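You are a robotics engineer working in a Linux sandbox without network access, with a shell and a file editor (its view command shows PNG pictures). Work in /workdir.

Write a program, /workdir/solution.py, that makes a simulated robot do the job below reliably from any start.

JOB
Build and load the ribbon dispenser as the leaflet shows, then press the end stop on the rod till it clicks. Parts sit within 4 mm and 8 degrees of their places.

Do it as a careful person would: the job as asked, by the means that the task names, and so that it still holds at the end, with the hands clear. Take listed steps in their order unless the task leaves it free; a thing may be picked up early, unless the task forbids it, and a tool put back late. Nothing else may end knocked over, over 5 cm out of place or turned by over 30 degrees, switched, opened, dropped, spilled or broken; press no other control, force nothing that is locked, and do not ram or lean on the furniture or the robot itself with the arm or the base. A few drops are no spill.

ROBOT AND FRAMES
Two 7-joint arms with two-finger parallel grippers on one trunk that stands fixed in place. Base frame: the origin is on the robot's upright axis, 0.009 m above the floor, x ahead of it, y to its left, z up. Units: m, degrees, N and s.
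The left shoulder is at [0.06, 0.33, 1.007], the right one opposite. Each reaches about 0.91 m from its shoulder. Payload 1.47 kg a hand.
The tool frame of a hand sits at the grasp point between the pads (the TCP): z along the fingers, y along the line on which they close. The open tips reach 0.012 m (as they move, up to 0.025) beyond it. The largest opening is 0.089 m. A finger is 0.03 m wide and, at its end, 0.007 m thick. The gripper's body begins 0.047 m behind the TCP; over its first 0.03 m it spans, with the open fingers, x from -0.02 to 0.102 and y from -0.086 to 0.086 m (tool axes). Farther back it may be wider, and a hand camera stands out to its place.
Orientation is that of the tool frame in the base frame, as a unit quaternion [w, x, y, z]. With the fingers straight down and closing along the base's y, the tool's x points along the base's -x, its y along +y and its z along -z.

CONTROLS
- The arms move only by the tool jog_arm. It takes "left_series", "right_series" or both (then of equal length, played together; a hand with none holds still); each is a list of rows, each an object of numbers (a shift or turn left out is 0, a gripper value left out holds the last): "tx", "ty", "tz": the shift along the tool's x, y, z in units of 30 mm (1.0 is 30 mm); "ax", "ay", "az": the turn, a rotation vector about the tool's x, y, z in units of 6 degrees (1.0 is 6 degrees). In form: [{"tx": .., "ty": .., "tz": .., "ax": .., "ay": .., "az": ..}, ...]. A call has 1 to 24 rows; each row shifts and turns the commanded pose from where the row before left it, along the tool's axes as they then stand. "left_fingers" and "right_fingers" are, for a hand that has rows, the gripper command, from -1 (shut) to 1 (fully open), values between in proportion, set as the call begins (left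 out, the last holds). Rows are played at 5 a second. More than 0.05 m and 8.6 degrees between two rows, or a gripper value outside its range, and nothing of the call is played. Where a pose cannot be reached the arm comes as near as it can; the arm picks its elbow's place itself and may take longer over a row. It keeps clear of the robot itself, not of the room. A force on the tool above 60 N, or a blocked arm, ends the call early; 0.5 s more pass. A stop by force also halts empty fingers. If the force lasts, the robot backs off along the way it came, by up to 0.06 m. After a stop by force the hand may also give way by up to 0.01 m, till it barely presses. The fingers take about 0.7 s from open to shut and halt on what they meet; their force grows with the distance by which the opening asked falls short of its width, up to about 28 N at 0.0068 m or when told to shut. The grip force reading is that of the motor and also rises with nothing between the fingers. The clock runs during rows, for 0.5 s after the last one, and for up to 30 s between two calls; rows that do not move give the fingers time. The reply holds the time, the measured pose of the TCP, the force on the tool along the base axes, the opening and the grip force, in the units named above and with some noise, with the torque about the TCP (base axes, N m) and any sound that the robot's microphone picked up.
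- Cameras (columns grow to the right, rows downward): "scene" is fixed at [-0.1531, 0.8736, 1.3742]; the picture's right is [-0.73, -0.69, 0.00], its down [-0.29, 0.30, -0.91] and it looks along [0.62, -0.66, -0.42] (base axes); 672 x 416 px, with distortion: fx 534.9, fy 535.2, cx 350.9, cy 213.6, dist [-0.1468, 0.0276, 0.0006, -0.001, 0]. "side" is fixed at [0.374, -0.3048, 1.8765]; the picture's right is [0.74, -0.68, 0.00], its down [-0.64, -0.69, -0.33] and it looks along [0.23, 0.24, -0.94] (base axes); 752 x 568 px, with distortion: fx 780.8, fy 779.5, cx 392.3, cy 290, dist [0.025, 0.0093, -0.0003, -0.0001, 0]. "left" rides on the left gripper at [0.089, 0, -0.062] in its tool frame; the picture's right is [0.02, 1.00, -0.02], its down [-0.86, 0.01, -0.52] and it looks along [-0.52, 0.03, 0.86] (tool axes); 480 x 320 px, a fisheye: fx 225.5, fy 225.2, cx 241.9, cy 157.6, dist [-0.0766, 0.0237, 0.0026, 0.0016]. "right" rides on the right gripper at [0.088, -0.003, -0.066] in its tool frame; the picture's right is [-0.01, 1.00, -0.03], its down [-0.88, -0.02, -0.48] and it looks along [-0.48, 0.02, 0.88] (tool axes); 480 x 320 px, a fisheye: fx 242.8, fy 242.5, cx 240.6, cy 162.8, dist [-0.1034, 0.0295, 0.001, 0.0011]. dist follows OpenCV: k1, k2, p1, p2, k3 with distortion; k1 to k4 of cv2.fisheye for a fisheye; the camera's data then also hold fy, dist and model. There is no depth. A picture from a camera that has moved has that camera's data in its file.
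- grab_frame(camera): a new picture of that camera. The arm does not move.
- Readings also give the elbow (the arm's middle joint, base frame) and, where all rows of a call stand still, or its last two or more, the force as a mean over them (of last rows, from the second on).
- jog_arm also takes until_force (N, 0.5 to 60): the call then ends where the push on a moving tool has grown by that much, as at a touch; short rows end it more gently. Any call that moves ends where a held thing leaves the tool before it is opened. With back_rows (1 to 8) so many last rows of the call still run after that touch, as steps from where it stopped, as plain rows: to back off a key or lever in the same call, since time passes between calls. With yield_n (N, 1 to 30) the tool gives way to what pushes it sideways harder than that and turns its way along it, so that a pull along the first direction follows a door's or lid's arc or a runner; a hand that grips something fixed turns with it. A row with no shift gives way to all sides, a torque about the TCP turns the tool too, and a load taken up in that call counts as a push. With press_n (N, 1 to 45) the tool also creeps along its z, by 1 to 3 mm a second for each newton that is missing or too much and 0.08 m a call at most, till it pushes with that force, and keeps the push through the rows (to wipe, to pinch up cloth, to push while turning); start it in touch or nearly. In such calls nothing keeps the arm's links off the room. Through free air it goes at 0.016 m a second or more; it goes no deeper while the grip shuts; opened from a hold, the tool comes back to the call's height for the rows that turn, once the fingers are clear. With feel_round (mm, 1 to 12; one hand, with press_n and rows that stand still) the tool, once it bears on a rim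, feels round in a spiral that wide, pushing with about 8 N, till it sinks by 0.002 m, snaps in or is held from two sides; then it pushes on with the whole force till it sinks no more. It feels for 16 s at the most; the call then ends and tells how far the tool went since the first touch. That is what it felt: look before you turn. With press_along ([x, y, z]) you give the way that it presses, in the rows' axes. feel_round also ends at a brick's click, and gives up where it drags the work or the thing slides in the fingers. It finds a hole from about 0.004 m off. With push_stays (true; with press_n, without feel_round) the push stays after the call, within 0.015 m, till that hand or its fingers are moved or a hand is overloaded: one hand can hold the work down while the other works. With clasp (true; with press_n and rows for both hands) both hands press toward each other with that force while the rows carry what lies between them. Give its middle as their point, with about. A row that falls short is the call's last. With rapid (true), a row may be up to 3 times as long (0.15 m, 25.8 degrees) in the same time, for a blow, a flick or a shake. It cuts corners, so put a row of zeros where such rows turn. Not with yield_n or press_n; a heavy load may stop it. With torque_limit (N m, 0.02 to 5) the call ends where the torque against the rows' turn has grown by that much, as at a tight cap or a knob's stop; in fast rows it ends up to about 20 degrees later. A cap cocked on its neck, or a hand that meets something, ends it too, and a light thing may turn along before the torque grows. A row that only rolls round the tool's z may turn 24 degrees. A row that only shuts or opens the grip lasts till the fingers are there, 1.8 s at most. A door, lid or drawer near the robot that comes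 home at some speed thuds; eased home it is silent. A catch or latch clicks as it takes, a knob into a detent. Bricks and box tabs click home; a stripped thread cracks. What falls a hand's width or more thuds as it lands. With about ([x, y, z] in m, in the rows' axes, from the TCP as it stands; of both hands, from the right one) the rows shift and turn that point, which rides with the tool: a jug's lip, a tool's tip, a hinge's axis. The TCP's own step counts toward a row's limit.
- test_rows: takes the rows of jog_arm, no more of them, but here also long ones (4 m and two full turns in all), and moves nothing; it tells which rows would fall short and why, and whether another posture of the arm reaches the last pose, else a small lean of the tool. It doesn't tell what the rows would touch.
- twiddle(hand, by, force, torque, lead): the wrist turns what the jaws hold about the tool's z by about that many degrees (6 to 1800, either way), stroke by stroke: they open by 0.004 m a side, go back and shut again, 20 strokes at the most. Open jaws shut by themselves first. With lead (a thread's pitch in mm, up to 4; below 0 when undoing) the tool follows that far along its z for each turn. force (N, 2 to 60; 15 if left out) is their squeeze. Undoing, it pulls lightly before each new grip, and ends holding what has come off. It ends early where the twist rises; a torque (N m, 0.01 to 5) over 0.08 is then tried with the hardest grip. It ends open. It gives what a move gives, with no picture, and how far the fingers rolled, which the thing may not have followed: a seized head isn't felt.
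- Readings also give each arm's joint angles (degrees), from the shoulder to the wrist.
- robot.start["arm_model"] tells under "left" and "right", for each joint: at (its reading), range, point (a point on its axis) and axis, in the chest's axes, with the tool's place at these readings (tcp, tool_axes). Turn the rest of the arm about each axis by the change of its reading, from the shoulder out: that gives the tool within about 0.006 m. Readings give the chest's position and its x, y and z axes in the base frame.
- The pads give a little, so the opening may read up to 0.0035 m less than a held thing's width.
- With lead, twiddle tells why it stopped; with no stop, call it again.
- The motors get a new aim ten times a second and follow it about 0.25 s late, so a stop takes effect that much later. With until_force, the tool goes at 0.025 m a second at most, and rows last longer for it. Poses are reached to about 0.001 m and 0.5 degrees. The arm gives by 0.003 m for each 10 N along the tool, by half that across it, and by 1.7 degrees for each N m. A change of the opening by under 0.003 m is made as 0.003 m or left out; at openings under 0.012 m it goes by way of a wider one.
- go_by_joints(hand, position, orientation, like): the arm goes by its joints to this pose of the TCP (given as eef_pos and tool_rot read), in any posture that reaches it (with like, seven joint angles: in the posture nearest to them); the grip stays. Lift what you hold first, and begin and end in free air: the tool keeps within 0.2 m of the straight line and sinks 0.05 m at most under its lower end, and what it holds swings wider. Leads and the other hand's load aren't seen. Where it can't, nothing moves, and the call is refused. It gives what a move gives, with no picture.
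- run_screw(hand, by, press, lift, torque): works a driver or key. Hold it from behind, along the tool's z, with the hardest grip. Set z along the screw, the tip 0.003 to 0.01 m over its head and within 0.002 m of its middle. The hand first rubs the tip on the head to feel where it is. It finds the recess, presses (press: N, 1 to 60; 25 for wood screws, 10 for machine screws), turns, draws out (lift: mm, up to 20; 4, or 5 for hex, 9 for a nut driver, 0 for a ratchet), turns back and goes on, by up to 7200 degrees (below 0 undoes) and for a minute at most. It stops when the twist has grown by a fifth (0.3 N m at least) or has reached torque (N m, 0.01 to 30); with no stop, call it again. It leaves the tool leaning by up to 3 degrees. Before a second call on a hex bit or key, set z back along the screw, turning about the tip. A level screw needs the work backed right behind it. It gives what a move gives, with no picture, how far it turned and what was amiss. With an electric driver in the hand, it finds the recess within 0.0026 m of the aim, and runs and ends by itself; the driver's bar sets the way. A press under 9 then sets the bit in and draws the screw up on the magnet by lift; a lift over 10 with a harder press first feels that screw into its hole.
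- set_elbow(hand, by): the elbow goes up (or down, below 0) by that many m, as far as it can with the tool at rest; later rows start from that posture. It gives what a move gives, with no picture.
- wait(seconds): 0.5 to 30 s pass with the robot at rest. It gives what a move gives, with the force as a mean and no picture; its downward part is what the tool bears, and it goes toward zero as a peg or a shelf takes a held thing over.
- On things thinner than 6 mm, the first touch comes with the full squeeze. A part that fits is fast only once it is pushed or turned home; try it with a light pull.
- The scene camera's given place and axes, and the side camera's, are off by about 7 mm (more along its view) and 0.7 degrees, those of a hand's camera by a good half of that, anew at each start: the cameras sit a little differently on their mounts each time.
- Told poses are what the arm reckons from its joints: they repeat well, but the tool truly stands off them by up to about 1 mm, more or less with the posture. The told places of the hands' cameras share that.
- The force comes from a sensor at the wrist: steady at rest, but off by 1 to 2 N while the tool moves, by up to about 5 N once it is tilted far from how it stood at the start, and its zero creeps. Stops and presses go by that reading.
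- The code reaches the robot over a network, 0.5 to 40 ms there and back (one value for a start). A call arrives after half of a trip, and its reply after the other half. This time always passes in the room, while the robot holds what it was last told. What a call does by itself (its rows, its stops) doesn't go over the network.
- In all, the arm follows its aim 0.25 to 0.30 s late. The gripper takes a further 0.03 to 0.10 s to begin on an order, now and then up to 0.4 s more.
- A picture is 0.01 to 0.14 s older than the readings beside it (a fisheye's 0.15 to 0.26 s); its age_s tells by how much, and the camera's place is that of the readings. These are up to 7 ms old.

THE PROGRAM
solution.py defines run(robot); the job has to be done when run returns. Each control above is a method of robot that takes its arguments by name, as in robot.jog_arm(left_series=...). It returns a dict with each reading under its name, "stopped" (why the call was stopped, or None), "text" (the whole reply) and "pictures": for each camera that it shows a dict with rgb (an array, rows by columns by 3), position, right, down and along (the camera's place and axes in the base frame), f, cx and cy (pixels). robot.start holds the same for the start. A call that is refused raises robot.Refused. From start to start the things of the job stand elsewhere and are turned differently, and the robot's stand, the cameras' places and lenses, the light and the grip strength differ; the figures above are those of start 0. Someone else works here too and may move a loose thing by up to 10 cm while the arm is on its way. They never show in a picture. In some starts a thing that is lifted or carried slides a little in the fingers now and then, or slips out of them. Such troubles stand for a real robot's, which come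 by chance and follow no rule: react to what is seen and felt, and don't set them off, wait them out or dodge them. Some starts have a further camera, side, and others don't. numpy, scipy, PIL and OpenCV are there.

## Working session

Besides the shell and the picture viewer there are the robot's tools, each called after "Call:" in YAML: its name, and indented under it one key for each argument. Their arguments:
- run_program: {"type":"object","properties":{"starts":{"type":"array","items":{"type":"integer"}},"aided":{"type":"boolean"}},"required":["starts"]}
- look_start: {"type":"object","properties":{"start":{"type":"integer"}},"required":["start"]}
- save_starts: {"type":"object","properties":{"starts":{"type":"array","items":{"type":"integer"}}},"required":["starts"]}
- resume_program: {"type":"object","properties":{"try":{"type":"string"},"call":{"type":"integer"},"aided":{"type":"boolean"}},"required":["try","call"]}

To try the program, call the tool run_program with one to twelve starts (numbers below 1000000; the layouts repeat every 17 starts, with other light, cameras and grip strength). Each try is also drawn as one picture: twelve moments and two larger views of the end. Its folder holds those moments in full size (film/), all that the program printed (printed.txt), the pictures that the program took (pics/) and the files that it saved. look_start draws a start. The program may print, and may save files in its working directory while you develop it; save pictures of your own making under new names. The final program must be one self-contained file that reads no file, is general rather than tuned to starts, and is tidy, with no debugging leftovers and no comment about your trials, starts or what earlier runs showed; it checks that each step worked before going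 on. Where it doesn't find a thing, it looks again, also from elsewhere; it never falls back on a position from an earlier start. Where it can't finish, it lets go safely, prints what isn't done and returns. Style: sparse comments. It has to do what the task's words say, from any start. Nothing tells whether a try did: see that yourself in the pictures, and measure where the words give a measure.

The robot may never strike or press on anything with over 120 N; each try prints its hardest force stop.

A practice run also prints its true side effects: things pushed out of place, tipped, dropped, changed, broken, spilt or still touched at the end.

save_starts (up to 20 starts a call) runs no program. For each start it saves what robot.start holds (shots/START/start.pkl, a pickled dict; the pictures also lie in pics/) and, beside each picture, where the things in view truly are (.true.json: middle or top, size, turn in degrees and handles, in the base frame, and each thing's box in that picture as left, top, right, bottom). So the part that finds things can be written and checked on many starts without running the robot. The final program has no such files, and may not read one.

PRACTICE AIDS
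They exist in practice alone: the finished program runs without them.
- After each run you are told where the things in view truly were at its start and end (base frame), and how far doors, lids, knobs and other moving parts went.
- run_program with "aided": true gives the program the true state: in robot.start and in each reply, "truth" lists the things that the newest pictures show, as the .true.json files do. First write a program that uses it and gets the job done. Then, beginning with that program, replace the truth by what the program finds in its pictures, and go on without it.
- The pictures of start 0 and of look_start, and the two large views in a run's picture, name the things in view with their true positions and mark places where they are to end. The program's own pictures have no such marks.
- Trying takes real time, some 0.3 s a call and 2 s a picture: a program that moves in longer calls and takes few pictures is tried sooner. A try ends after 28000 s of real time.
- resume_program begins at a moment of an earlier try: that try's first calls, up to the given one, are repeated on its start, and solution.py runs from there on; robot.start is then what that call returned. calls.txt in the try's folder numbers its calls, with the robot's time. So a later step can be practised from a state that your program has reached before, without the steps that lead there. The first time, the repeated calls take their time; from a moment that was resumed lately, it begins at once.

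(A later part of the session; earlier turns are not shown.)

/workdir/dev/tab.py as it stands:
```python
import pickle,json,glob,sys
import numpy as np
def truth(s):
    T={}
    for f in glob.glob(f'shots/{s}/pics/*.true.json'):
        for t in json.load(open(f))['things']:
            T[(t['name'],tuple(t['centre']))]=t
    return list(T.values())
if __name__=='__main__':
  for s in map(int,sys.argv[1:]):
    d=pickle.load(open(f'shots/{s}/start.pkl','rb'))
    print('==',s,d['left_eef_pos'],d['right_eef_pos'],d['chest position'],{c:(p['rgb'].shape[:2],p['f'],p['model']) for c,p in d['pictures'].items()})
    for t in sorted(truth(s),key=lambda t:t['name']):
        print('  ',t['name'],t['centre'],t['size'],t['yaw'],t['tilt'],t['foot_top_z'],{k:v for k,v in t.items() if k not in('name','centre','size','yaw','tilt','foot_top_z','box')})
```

```bash
cd /workdir; cat dev/p3.py; cat dev/cam0.py; cat dev/ba0.py; cat dev/sheet.py; cat dev/meas.py
```

```text
def view(b,h,c,yaw,tilt,dist,tag=''):
    best=None
    for dy in (0,15,-15,30,-30,45,-45):
      for dt in (0,10,20,30):
        R=tool(yaw+dy,min(tilt+dt,75)); p=np.array(c)-R@(np.array([0.089,0,-0.062])+np.array([-0.5,0,0.866])*dist)
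        if ik(h,p,R) is not None and (best is None or abs(dy)+dt<best[0]): best=abs(dy)+dt,p,R
    if best is None: return
    try: goj(b,h,*best[1:])
    except b.r.Refused as e: print(tag,e); return
    b.snap(h,tag)
def run(robot):
    b=Bot(robot); SG={'left':-1,'right':1}
    def home(h): goj(b,h,[0.48,-0.45*SG[h],1.0],tool(0,30))
    try:
        for h in sorted(SG,key=lambda h:-abs(b.pose(h)[0][1])): home(h)
        for h,g in SG.items():
            for x,y,yaw,tilt,d in ((.66,-.52,-25,35,.3),(.66,-.38,60,25,.3),(.66,-.28,-50,25,.3),(.7,-.2,5,60,.36),(.66,-.12,0,35,.28),(.68,.02,50,50,.32)):
                view(b,h,[x,y*g,0.72],yaw*g,tilt,d,'survey')
            home(h)
        T={(t['name'],tuple(np.round(t['centre'],2))):t for s in b.shots for t in s['truth']}; b.rawtruth=list(T.values())
        c=things(b,'dispenser base')[0]['centre']; e=things(b,'end stop')[0]['centre']; d=np.mean([t['centre'] for t in things(b,'divider')],0)
        rl=np.mean([t['centre'] for t in b.rawtruth if 'ribbon' in t['name']],0); lf=things(b,'dispenser leaflet'); lf=lf[0]['centre'] if lf else [0.95,c[1],0.85]
        h='left'
        view(b,h,rl,-30,45,0.2,'reels'); view(b,h,rl,30,45,0.2,'reels'); view(b,h,c,-30,55,0.22,'base'); view(b,h,np.array(lf)-[0.03,0.05,0.05],-20,70,0.3,'leaflet'); home(h)
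        h='right'
        view(b,h,d,-30,45,0.2,'div'); view(b,h,d,30,45,0.2,'div'); view(b,h,e,60,55,0.2,'stop'); view(b,h,e,-60,55,0.2,'stop'); view(b,h,c,30,55,0.22,'base'); view(b,h,np.array(lf)-[0.03,0.1,0.05],10,70,0.27,'leaflet')
    finally: b.save()
import numpy as np,cv2,pickle
from scipy.spatial.transform import Rotation as Rot
from scipy.optimize import least_squares
np.set_printoptions(precision=4,suppress=True,linewidth=160)
def q2R(q): return Rot.from_quat([q[1],q[2],q[3],q[0]]).as_matrix()
class Shot:
    def __init__(s,d,corr):
        s.d=d; s.rgb=d['rgb']; s.p0=np.array(d['position']); u,_,vt=np.linalg.svd(np.c_[d['right'],d['down'],d['along']]); s.R0=u@vt
        s.f=np.array([d['f'],d['fy']]); s.c=np.array([d['cx'],d['cy']]); s.k=np.array(d['dist']); s.corr=corr
    @property
    def p(s): return s.p0+s.R0@s.corr[:3]
    @property
    def R(s): return s.R0@Rot.from_rotvec(s.corr[3:6]).as_matrix()
    def dist(s,t):
        t2=t*t;k=s.k; return t*(1+t2*(k[0]+t2*(k[1]+t2*(k[2]+t2*k[3]))))
    def proj(s,P):
        X=(np.asarray(P)-s.p)@s.R; r=np.hypot(X[...,0],X[...,1])+1e-12
        return X[...,:2]*(s.dist(np.arctan2(r,X[...,2]))/r)[...,None]*s.f*(1+s.corr[6])+s.c+s.corr[7:9]
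    def ray(s,uv):
        m=(np.asarray(uv,float)-s.c-s.corr[7:9])/s.f/(1+s.corr[6]); r=np.linalg.norm(m,axis=-1)+1e-12
        tt=np.linspace(0,1.6,800); t=np.interp(r,s.dist(tt),tt)
        return np.concatenate([m*(np.sin(t)/r)[...,None],np.cos(t)[...,None]],-1)@s.R.T
def tri(obs):
    A=0;b=0
    for s,uv in obs:
        d=s.ray(uv); M=np.eye(3)-np.outer(d,d); A=A+M; b=b+M@s.p
    P=np.linalg.solve(A,b); return P,[np.linalg.norm(s.proj(P)-uv).round(1) for s,uv in obs]
from cam0 import *
import itertools,time
D=pickle.load(open('runs/004_start14/shots.pkl','rb'))
corr=np.zeros(9); S=[Shot(d,corr) for d in D[:20]]
sift=cv2.SIFT_create(contrastThreshold=0.015,enable_precise_upscale=True)
F=[]
for s in S:
    g=cv2.cvtColor(s.rgb,cv2.COLOR_RGB2GRAY); k,de=sift.detectAndCompute(g,None); F.append((np.array([x.pt for x in k]),de))
print([len(f[0]) for f in F])
def epi(a,b,ua,ub):
    da,db=a.ray(ua),b.ray(ub); t=b.p-a.p; n=np.cross(da,db); nn=(n**2).sum(1)
    la=(np.cross(t,db)*n).sum(1)/nn; lb=(np.cross(t,da)*n).sum(1)/nn
    e=(n@t)/np.sqrt((np.cross(t,da)**2).sum(1)+(np.cross(t,db)**2).sum(1))*230
    return e,la,lb
M=[]
bf=cv2.BFMatcher()
for i,j in itertools.combinations(range(20),2):
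    m=[(a.queryIdx,a.trainIdx) for a,b in bf.knnMatch(F[i][1],F[j][1],k=2) if a.distance<0.7*b.distance]
    if len(m)<3: continue
    m=np.array(m); ua,ub=F[i][0][m[:,0]],F[j][0][m[:,1]]
    e,la,lb=epi(S[i],S[j],ua,ub); ok=(abs(e)<8)&(la>0.08)&(lb>0.08)&(np.linalg.norm(ua-ub,axis=1)>3)
    if ok.sum()>3: M.append((i,j,ua[ok],ub[ok]))
for n in (6,9):
    def res(x):
        corr[:n]=x; return np.concatenate([epi(S[i],S[j],ua,ub)[0] for i,j,ua,ub in M])
    print('before',np.median(abs(res(np.zeros(n)))))
    r=least_squares(res,np.zeros(n),loss='cauchy',f_scale=0.4,x_scale=[1e-3]*6+[1e-3,1,1][:n-6]); print(len(r.fun),r.x[:3]*1000,np.degrees(r.x[3:6]),r.x[6:],np.median(abs(r.fun)))
    if n==6: np.save('dev/corr14.npy',corr)
import pickle,cv2,sys,numpy as np
S=pickle.load(open(sys.argv[1]+'/shots.pkl','rb')); k=float(sys.argv[2]); n=int(sys.argv[3])
ims=[]
for i in map(int,sys.argv[4:]):
    im=cv2.resize(S[i]['rgb'][:,:,::-1],(int(480*k),int(320*k)),interpolation=cv2.INTER_CUBIC)
    cv2.putText(im,f"{i} {S[i].get('tag','')}",(5,20),0,0.6,(0,0,255),2); ims.append(im)
while len(ims)%n: ims.append(ims[0]*0)
cv2.imwrite('v/a.png',np.vstack([np.hstack(ims[i:i+n]) for i in range(0,len(ims),n)]))
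from cam0 import *
D=pickle.load(open('runs/004_start14/shots.pkl','rb'))
corr=np.load('dev/corr14.npy'); S=[Shot(d,corr) for d in D[:20]]
def rect(s,o,u,v,ur,vr,k=6):
    a=np.arange(ur[0]*k,ur[1]*k)/k/1000; b=np.arange(vr[1]*k,vr[0]*k,-1)/k/1000
    P=o+a[None,:,None]*u+b[:,None,None]*v; m=s.proj(P).astype(np.float32)
    im=cv2.remap(s.rgb[:,:,::-1],m[...,0],m[...,1],cv2.INTER_CUBIC); im=np.clip(im*(235/np.percentile(im,99)),0,255).astype(np.uint8)
    for x in range(-200,200,10):
        for y in range(-200,200,10):
            cv2.circle(im,((x-ur[0])*k,(vr[1]-y)*k),2 if x==0 or y==0 else 1,(255,0,0) if x%50 else (0,0,255),-1)
    return im
def fr(yaw): a=np.radians(yaw); return np.array([np.cos(a),np.sin(a),0]),np.array([-np.sin(a),np.cos(a),0]),np.array([0,0,1.])
if __name__=='__main__':
    o=np.array([0.687,-0.045,0.722]); X,Y,Z=fr(-91)
    r1=rect(S[1],o+0.022*Z,X,Y,(-110,110),(-45,45))
    r2=rect(S[8],o+0.022*Z,X,Y,(-110,110),(-45,45))
    r3=rect(S[4],o-0.0355*Y,X,Z,(-110,110),(-5,60))
    e=rect(S[7],o+0.099*X,Y,Z,(-40,40),(-5,65))
    o=np.array([0.670,-0.247,0.727]); X,Y,Z=fr(91)
    d=rect(S[13],o+0.003*X,Y,Z,(-35,35),(-5,65))
    o=np.array([0.672,0.118,0.754]); X,Y,Z=fr(-96)
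    d2=rect(S[2],o+0.0085*X,Y,Z,(-35,35),(-35,35))
    cv2.imwrite('v/a.png',np.vstack([r1,r2,r3,np.hstack([e,d,d2])]))
```

```bash
cd /workdir; cat > /tmp/a.py <<'E'
import pickle,numpy as np,glob
for n in (20,21,22,23,24,25,26,27,28,29,32,35):
    S=pickle.load(open(f'runs/012_start{n}/shots.pkl','rb'))
    known=[]; out=[]
    for i,s in enumerate(S):
        for t in s['truth'] or []:
            c=np.array(t['centre'])
            same=[k for k in known if k[0]==t['name']]
            if same and (t['name']!='divider' or len(same)>=5) and min(np.linalg.norm(k[1]-c) for k in same)>0.003:
                out.append(f"{i}:{s['tag']}:{t['name'][:8]}")
                known.append((t['name'],c))
            elif not same or min(np.linalg.norm(k[1]-c) for k in same)>0.003: known.append((t['name'],c))
    print(n,len(S),out,'lowest TCP z',[ (i,round(s['read'][s['cam']+'_eef_pos'][2],3)) for i,s in enumerate(S) if s['read'][s['cam']+'_eef_pos'][2]<0.8][:3])
print(S[0]['truth'][0]); print({k:v for k,v in S[0].items() if k not in('rgb','truth','read')})
E
python /tmp/a.py; python dev/tab.py 0 1 | head -50
```

```text
20 22 ['13:reels:purple r'] lowest TCP z []
21 22 ['13:reels:orange r', '13:reels:yellow r'] lowest TCP z [(19, 0.8)]
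22 22 ['13:reels:yellow r', '13:reels:orange r', '13:reels:green ri', '13:reels:purple r', '13:reels:red ribb', '13:reels:blue rib', '13:reels:reel tra'] lowest TCP z []
23 22 ['13:reels:blue rib'] lowest TCP z []
24 22 [] lowest TCP z []
25 22 ['14:base:green ri'] lowest TCP z []
26 21 ['13:reels:yellow r'] lowest TCP z []
27 22 ['20:base:dispense'] lowest TCP z []
28 22 ['13:reels:orange r', '13:reels:purple r', '18:stop:divider', '18:stop:divider', '18:stop:divider', '18:stop:divider', '18:stop:divider', '18:stop:dispense', '18:stop:end stop', '18:stop:divider ', '20:base:dispense'] lowest TCP z []
29 21 [] lowest TCP z []
32 22 ['13:reels:red ribb', '13:reels:yellow r', '20:base:dispense'] lowest TCP z []
35 22 ['14:base:yellow r', '14:base:orange r'] lowest TCP z []
{'name': 'dispenser base', 'centre': [0.743, 0.033, 0.746], 'size': [0.194, 0.07, 0.055], 'yaw': -39.0, 'tilt': 0, 'foot_top_z': [0.719, 0.774]}
{'position': array([0.6383, 0.5059, 1.0232]), 'right': array([ 0.4605, -0.8851, -0.0674]), 'down': array([-0.8877, -0.4592, -0.0348]), 'along': array([-2.000e-04,  7.570e-02, -9.972e-01]), 'f': 217.7, 'cx': 235.2, 'cy': 150.4, 'fy': 217.5, 'dist': array([-0.0618,  0.0327,  0.0039,  0.0011]), 'model': 'fisheye', 'age_s': 0.238, 'cam': 'left', 'tag': 'survey'}
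== 0 [0.4369, 0.1536, 1.0194] [0.4425, -0.6766, 1.0084] [0.0003, -0.0001, 1.0072] {'scene': ((416, 672), 534.9, 'radial'), 'right': ((320, 480), 242.8, 'fisheye'), 'left': ((320, 480), 225.5, 'fisheye'), 'side': ((568, 752), 780.8, 'radial')}
   blue ribbon reel [0.706, 0.273, 0.742] [0.05, 0.05, 0.017] 88.0 90 [0.717, 0.767] {}
   dispenser base [0.705, 0.038, 0.738] [0.191, 0.069, 0.054] -153.0 0 [0.711, 0.765] {}
   dispenser rod [0.682, -0.238, 0.73] [0.02, 0.02, 0.225] -56.0 90 [0.72, 0.741] {}
   divider [0.771, -0.167, 0.735] [0.006, 0.057, 0.04] 80.0 0 [0.715, 0.755] {}
   divider [0.758, -0.224, 0.735] [0.006, 0.057, 0.04] 87.0 0 [0.715, 0.755] {}
   divider [0.761, -0.268, 0.735] [0.006, 0.057, 0.04] 95.0 0 [0.715, 0.755] {}
   divider [0.748, -0.293, 0.735] [0.006, 0.057, 0.04] 80.0 0 [0.715, 0.755] {}
   divider [0.731, -0.352, 0.735] [0.006, 0.057, 0.04] 79.0 0 [0.715, 0.755] {}
   end stop [0.644, -0.166, 0.727] [0.02, 0.02, 0.022] -10.0 90 [0.717, 0.738] {}
   green ribbon reel [0.593, 0.262, 0.741] [0.05, 0.05, 0.017] 32.0 90 [0.716, 0.767] {}
   orange ribbon reel [0.652, 0.359, 0.741] [0.05, 0.05, 0.017] 26.0 90 [0.716, 0.766] {}
   purple ribbon reel [0.565, 0.305, 0.74] [0.05, 0.05, 0.017] -72.0 90 [0.715, 0.765] {}
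   red ribbon reel [0.679, 0.316, 0.742] [0.05, 0.05, 0.017] 83.0 90 [0.717, 0.767] {}
   reel tray [0.636, 0.289, 0.721] [0.176, 0.204, 0.021] -58.0 0 [0.711, 0.731] {}
   yellow ribbon reel [0.62, 0.218, 0.74] [0.05, 0.05, 0.017] -41.0 90 [0.715, 0.765] {}
== 1 [0.468, 0.2577, 0.9913] [0.4406, -0.6788, 1.0165] [0.0001, -0.0, 1.0071] {'scene': ((416, 672), 503.9, 'radial'), 'right': ((320, 480), 241.1, 'fisheye'), 'left': ((320, 480), 240.8, 'fisheye'), 'side': ((568, 752), 716.5, 'radial')}
   blue ribbon reel [0.649, 0.299, 0.75] [0.051, 0.051, 0.017] 166.0 90 [0.725, 0.776] {}
   dispenser base [0.743, 0.033, 0.746] [0.194, 0.07, 0.055] -39.0 0 [0.719, 0.774] {}
   dispenser rod [0.684, -0.314, 0.739] [0.021, 0.021, 0.228] -156.0 90 [0.729, 0.749] {}
   divider [0.734, -0.235, 0.744] [0.006, 0.057, 0.041] 93.0 0 [0.724, 0.764] {}
   divider [0.746, -0.274, 0.744] [0.006, 0.057, 0.041] 94.0 0 [0.724, 0.764] {}
   divider [0.74, -0.325, 0.744] [0.006, 0.057, 0.041] 86.0 0 [0.724, 0.764] {}
   divider [0.764, -0.346, 0.744] [0.006, 0.057, 0.041] 98.0 0 [0.724, 0.764] {}
   divider [0.771, -0.389, 0.744] [0.006, 0.057, 0.041] 98.0 0 [0.724, 0.764] {}
   end stop [0.623, -0.256, 0.736] [0.021, 0.021, 0.023] -172.0 90 [0.725, 0.746] {}
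   green ribbon reel [0.659, 0.35, 0.749] [0.051, 0.051, 0.017] -168.0 90 [0.724, 0.775] {}
   orange ribbon reel [0.761, 0.331, 0.749] [0.051, 0.051, 0.017] -91.0 90 [0.724, 0.774] {}
   purple ribbon reel [0.741, 0.229, 0.749] [0.051, 0.051, 0.017] 170.0 90 [0.724, 0.775] {}
   red ribbon reel [0.751, 0.28, 0.75] [0.051, 0.051, 0.017] 169.0 90 [0.725, 0.775] {}
   reel tray [0.7, 0.289, 0.729] [0.179, 0.207, 0.021] -101.0 0 [0.719, 0.74] {}
   yellow ribbon reel [0.64, 0.248, 0.75] [0.051, 0.051, 0.017] 169.0 90 [0.725, 0.775] {}
```

```bash
cd /workdir; python dev/sheet.py runs/012_start23 1 4 0 1 2 3 4 5 6 7 8 9 10 11 12 13 14 15 16 17 18 19
```

```text
(no output)
```

View /workdir/v/a.png

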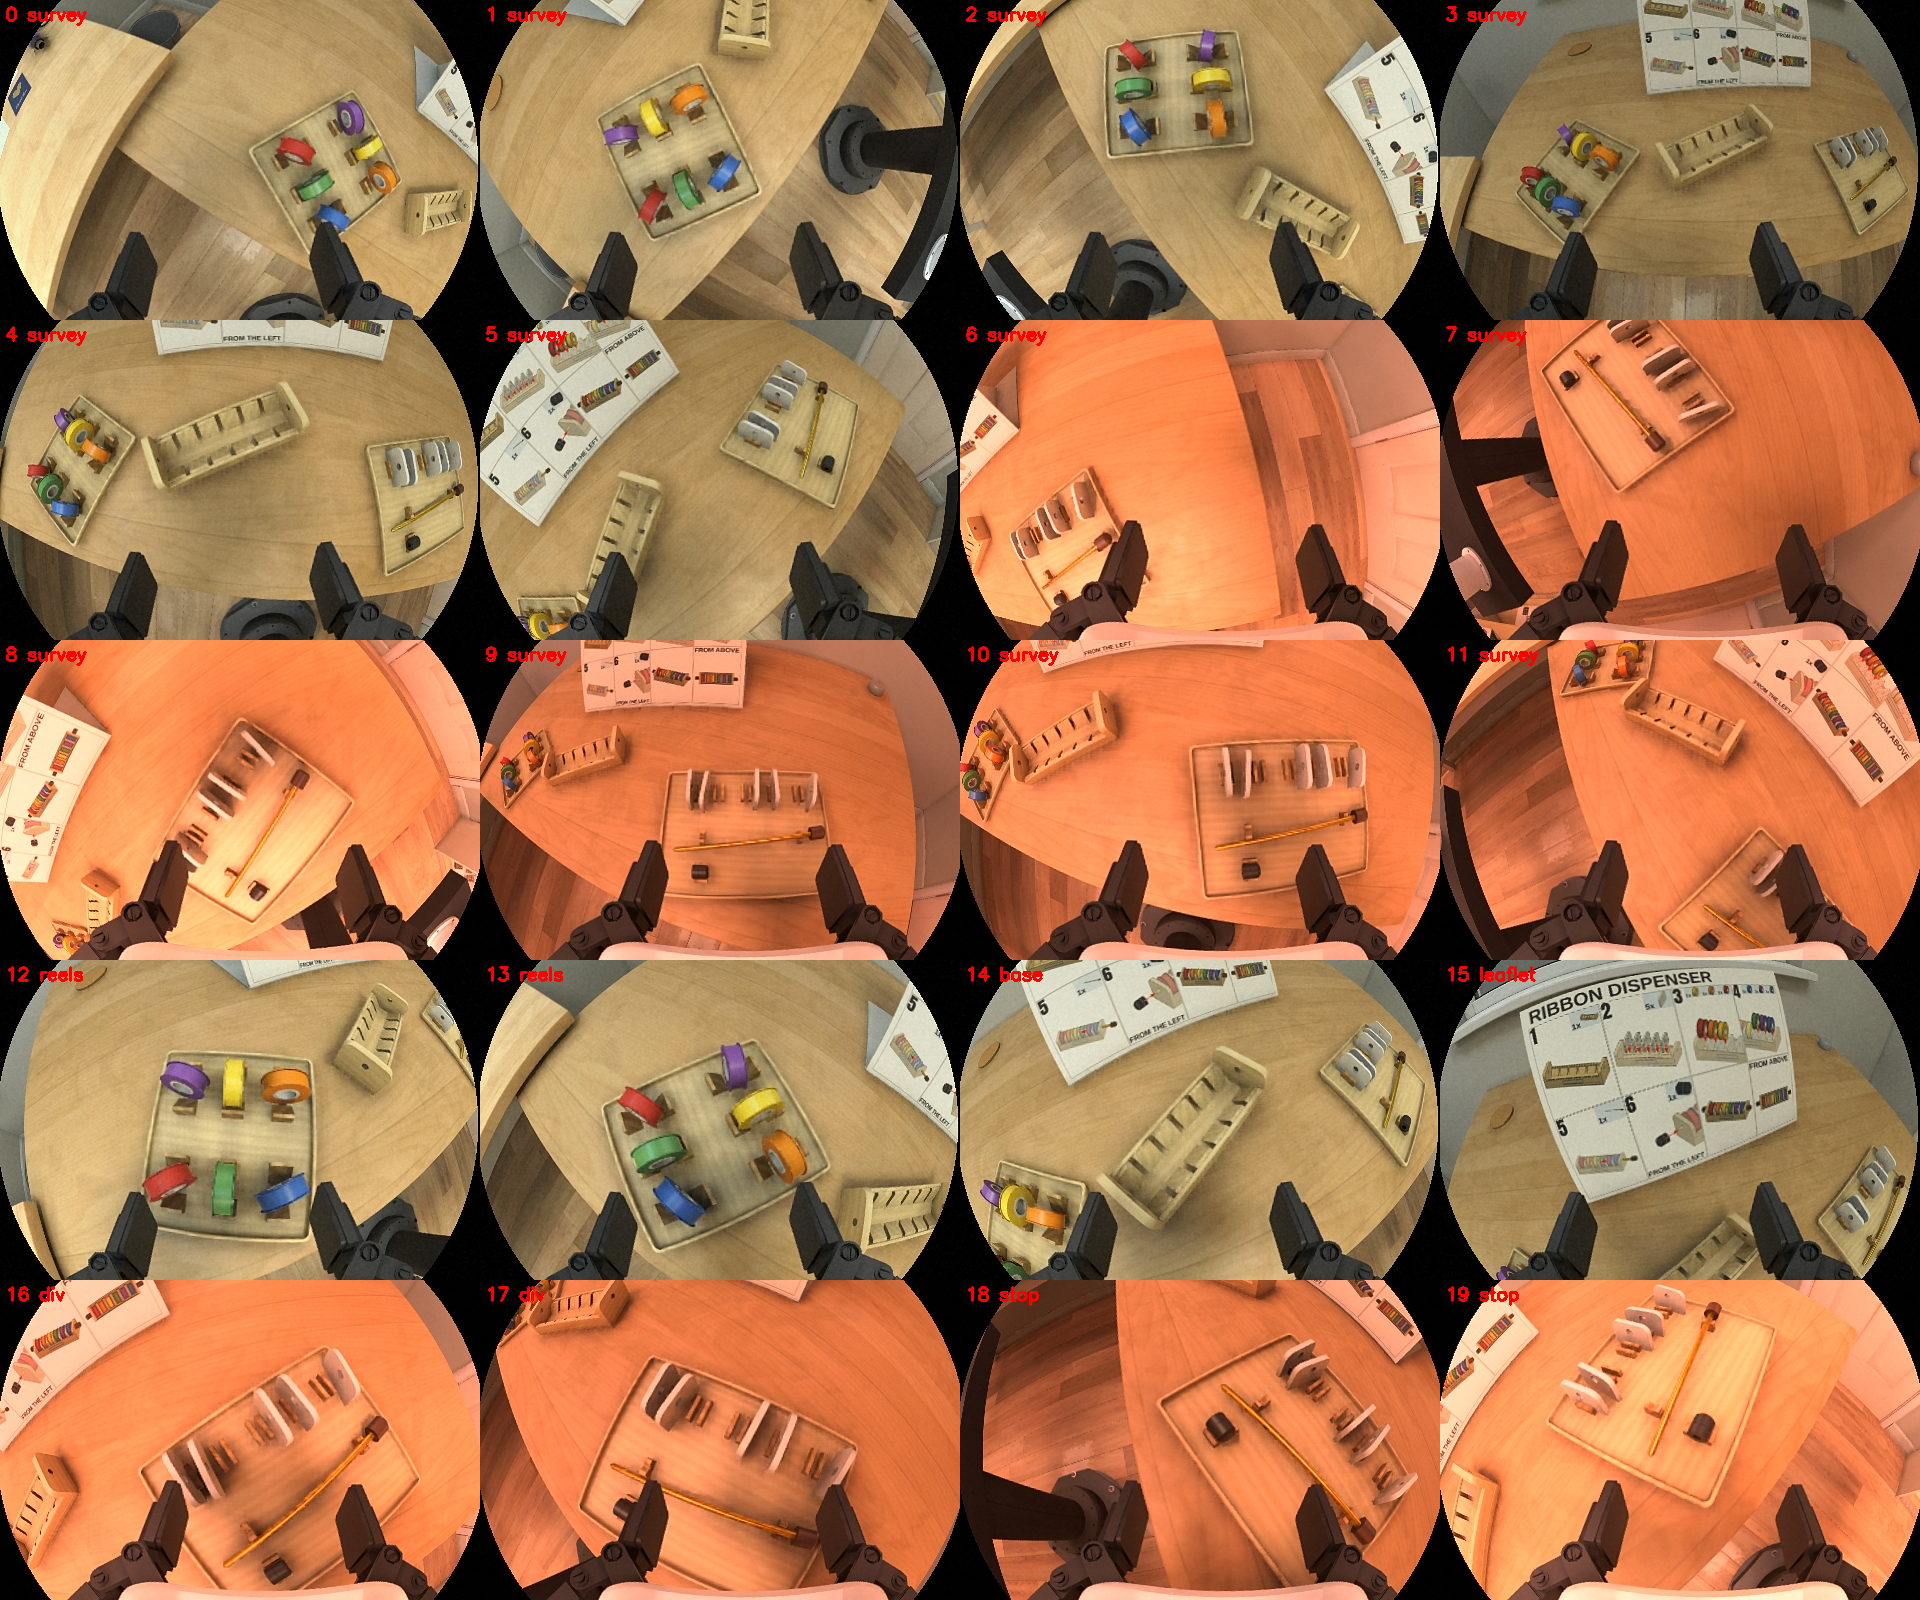

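```bash
cd /workdir; cat > dev/across.py <<'E'
import pickle,cv2,sys,numpy as np,glob
ims=[]
for r in sorted(glob.glob(sys.argv[1])):
    S=pickle.load(open(r+'/shots.pkl','rb'))
    for i in map(int,sys.argv[3:]):
        im=S[i]['rgb'][:,:,::-1].copy(); cv2.putText(im,f"{r[-2:]}:{i}",(5,20),0,0.6,(0,0,255),2); ims.append(im)
n=int(sys.argv[2])
while len(ims)%n: ims.append(ims[0]*0)
cv2.imwrite('v/a.png',np.vstack([np.hstack(ims[i:i+n]) for i in range(0,len(ims),n)]))
E
python dev/across.py 'runs/012_*' 4 2 10
```

```text
(no output)
```

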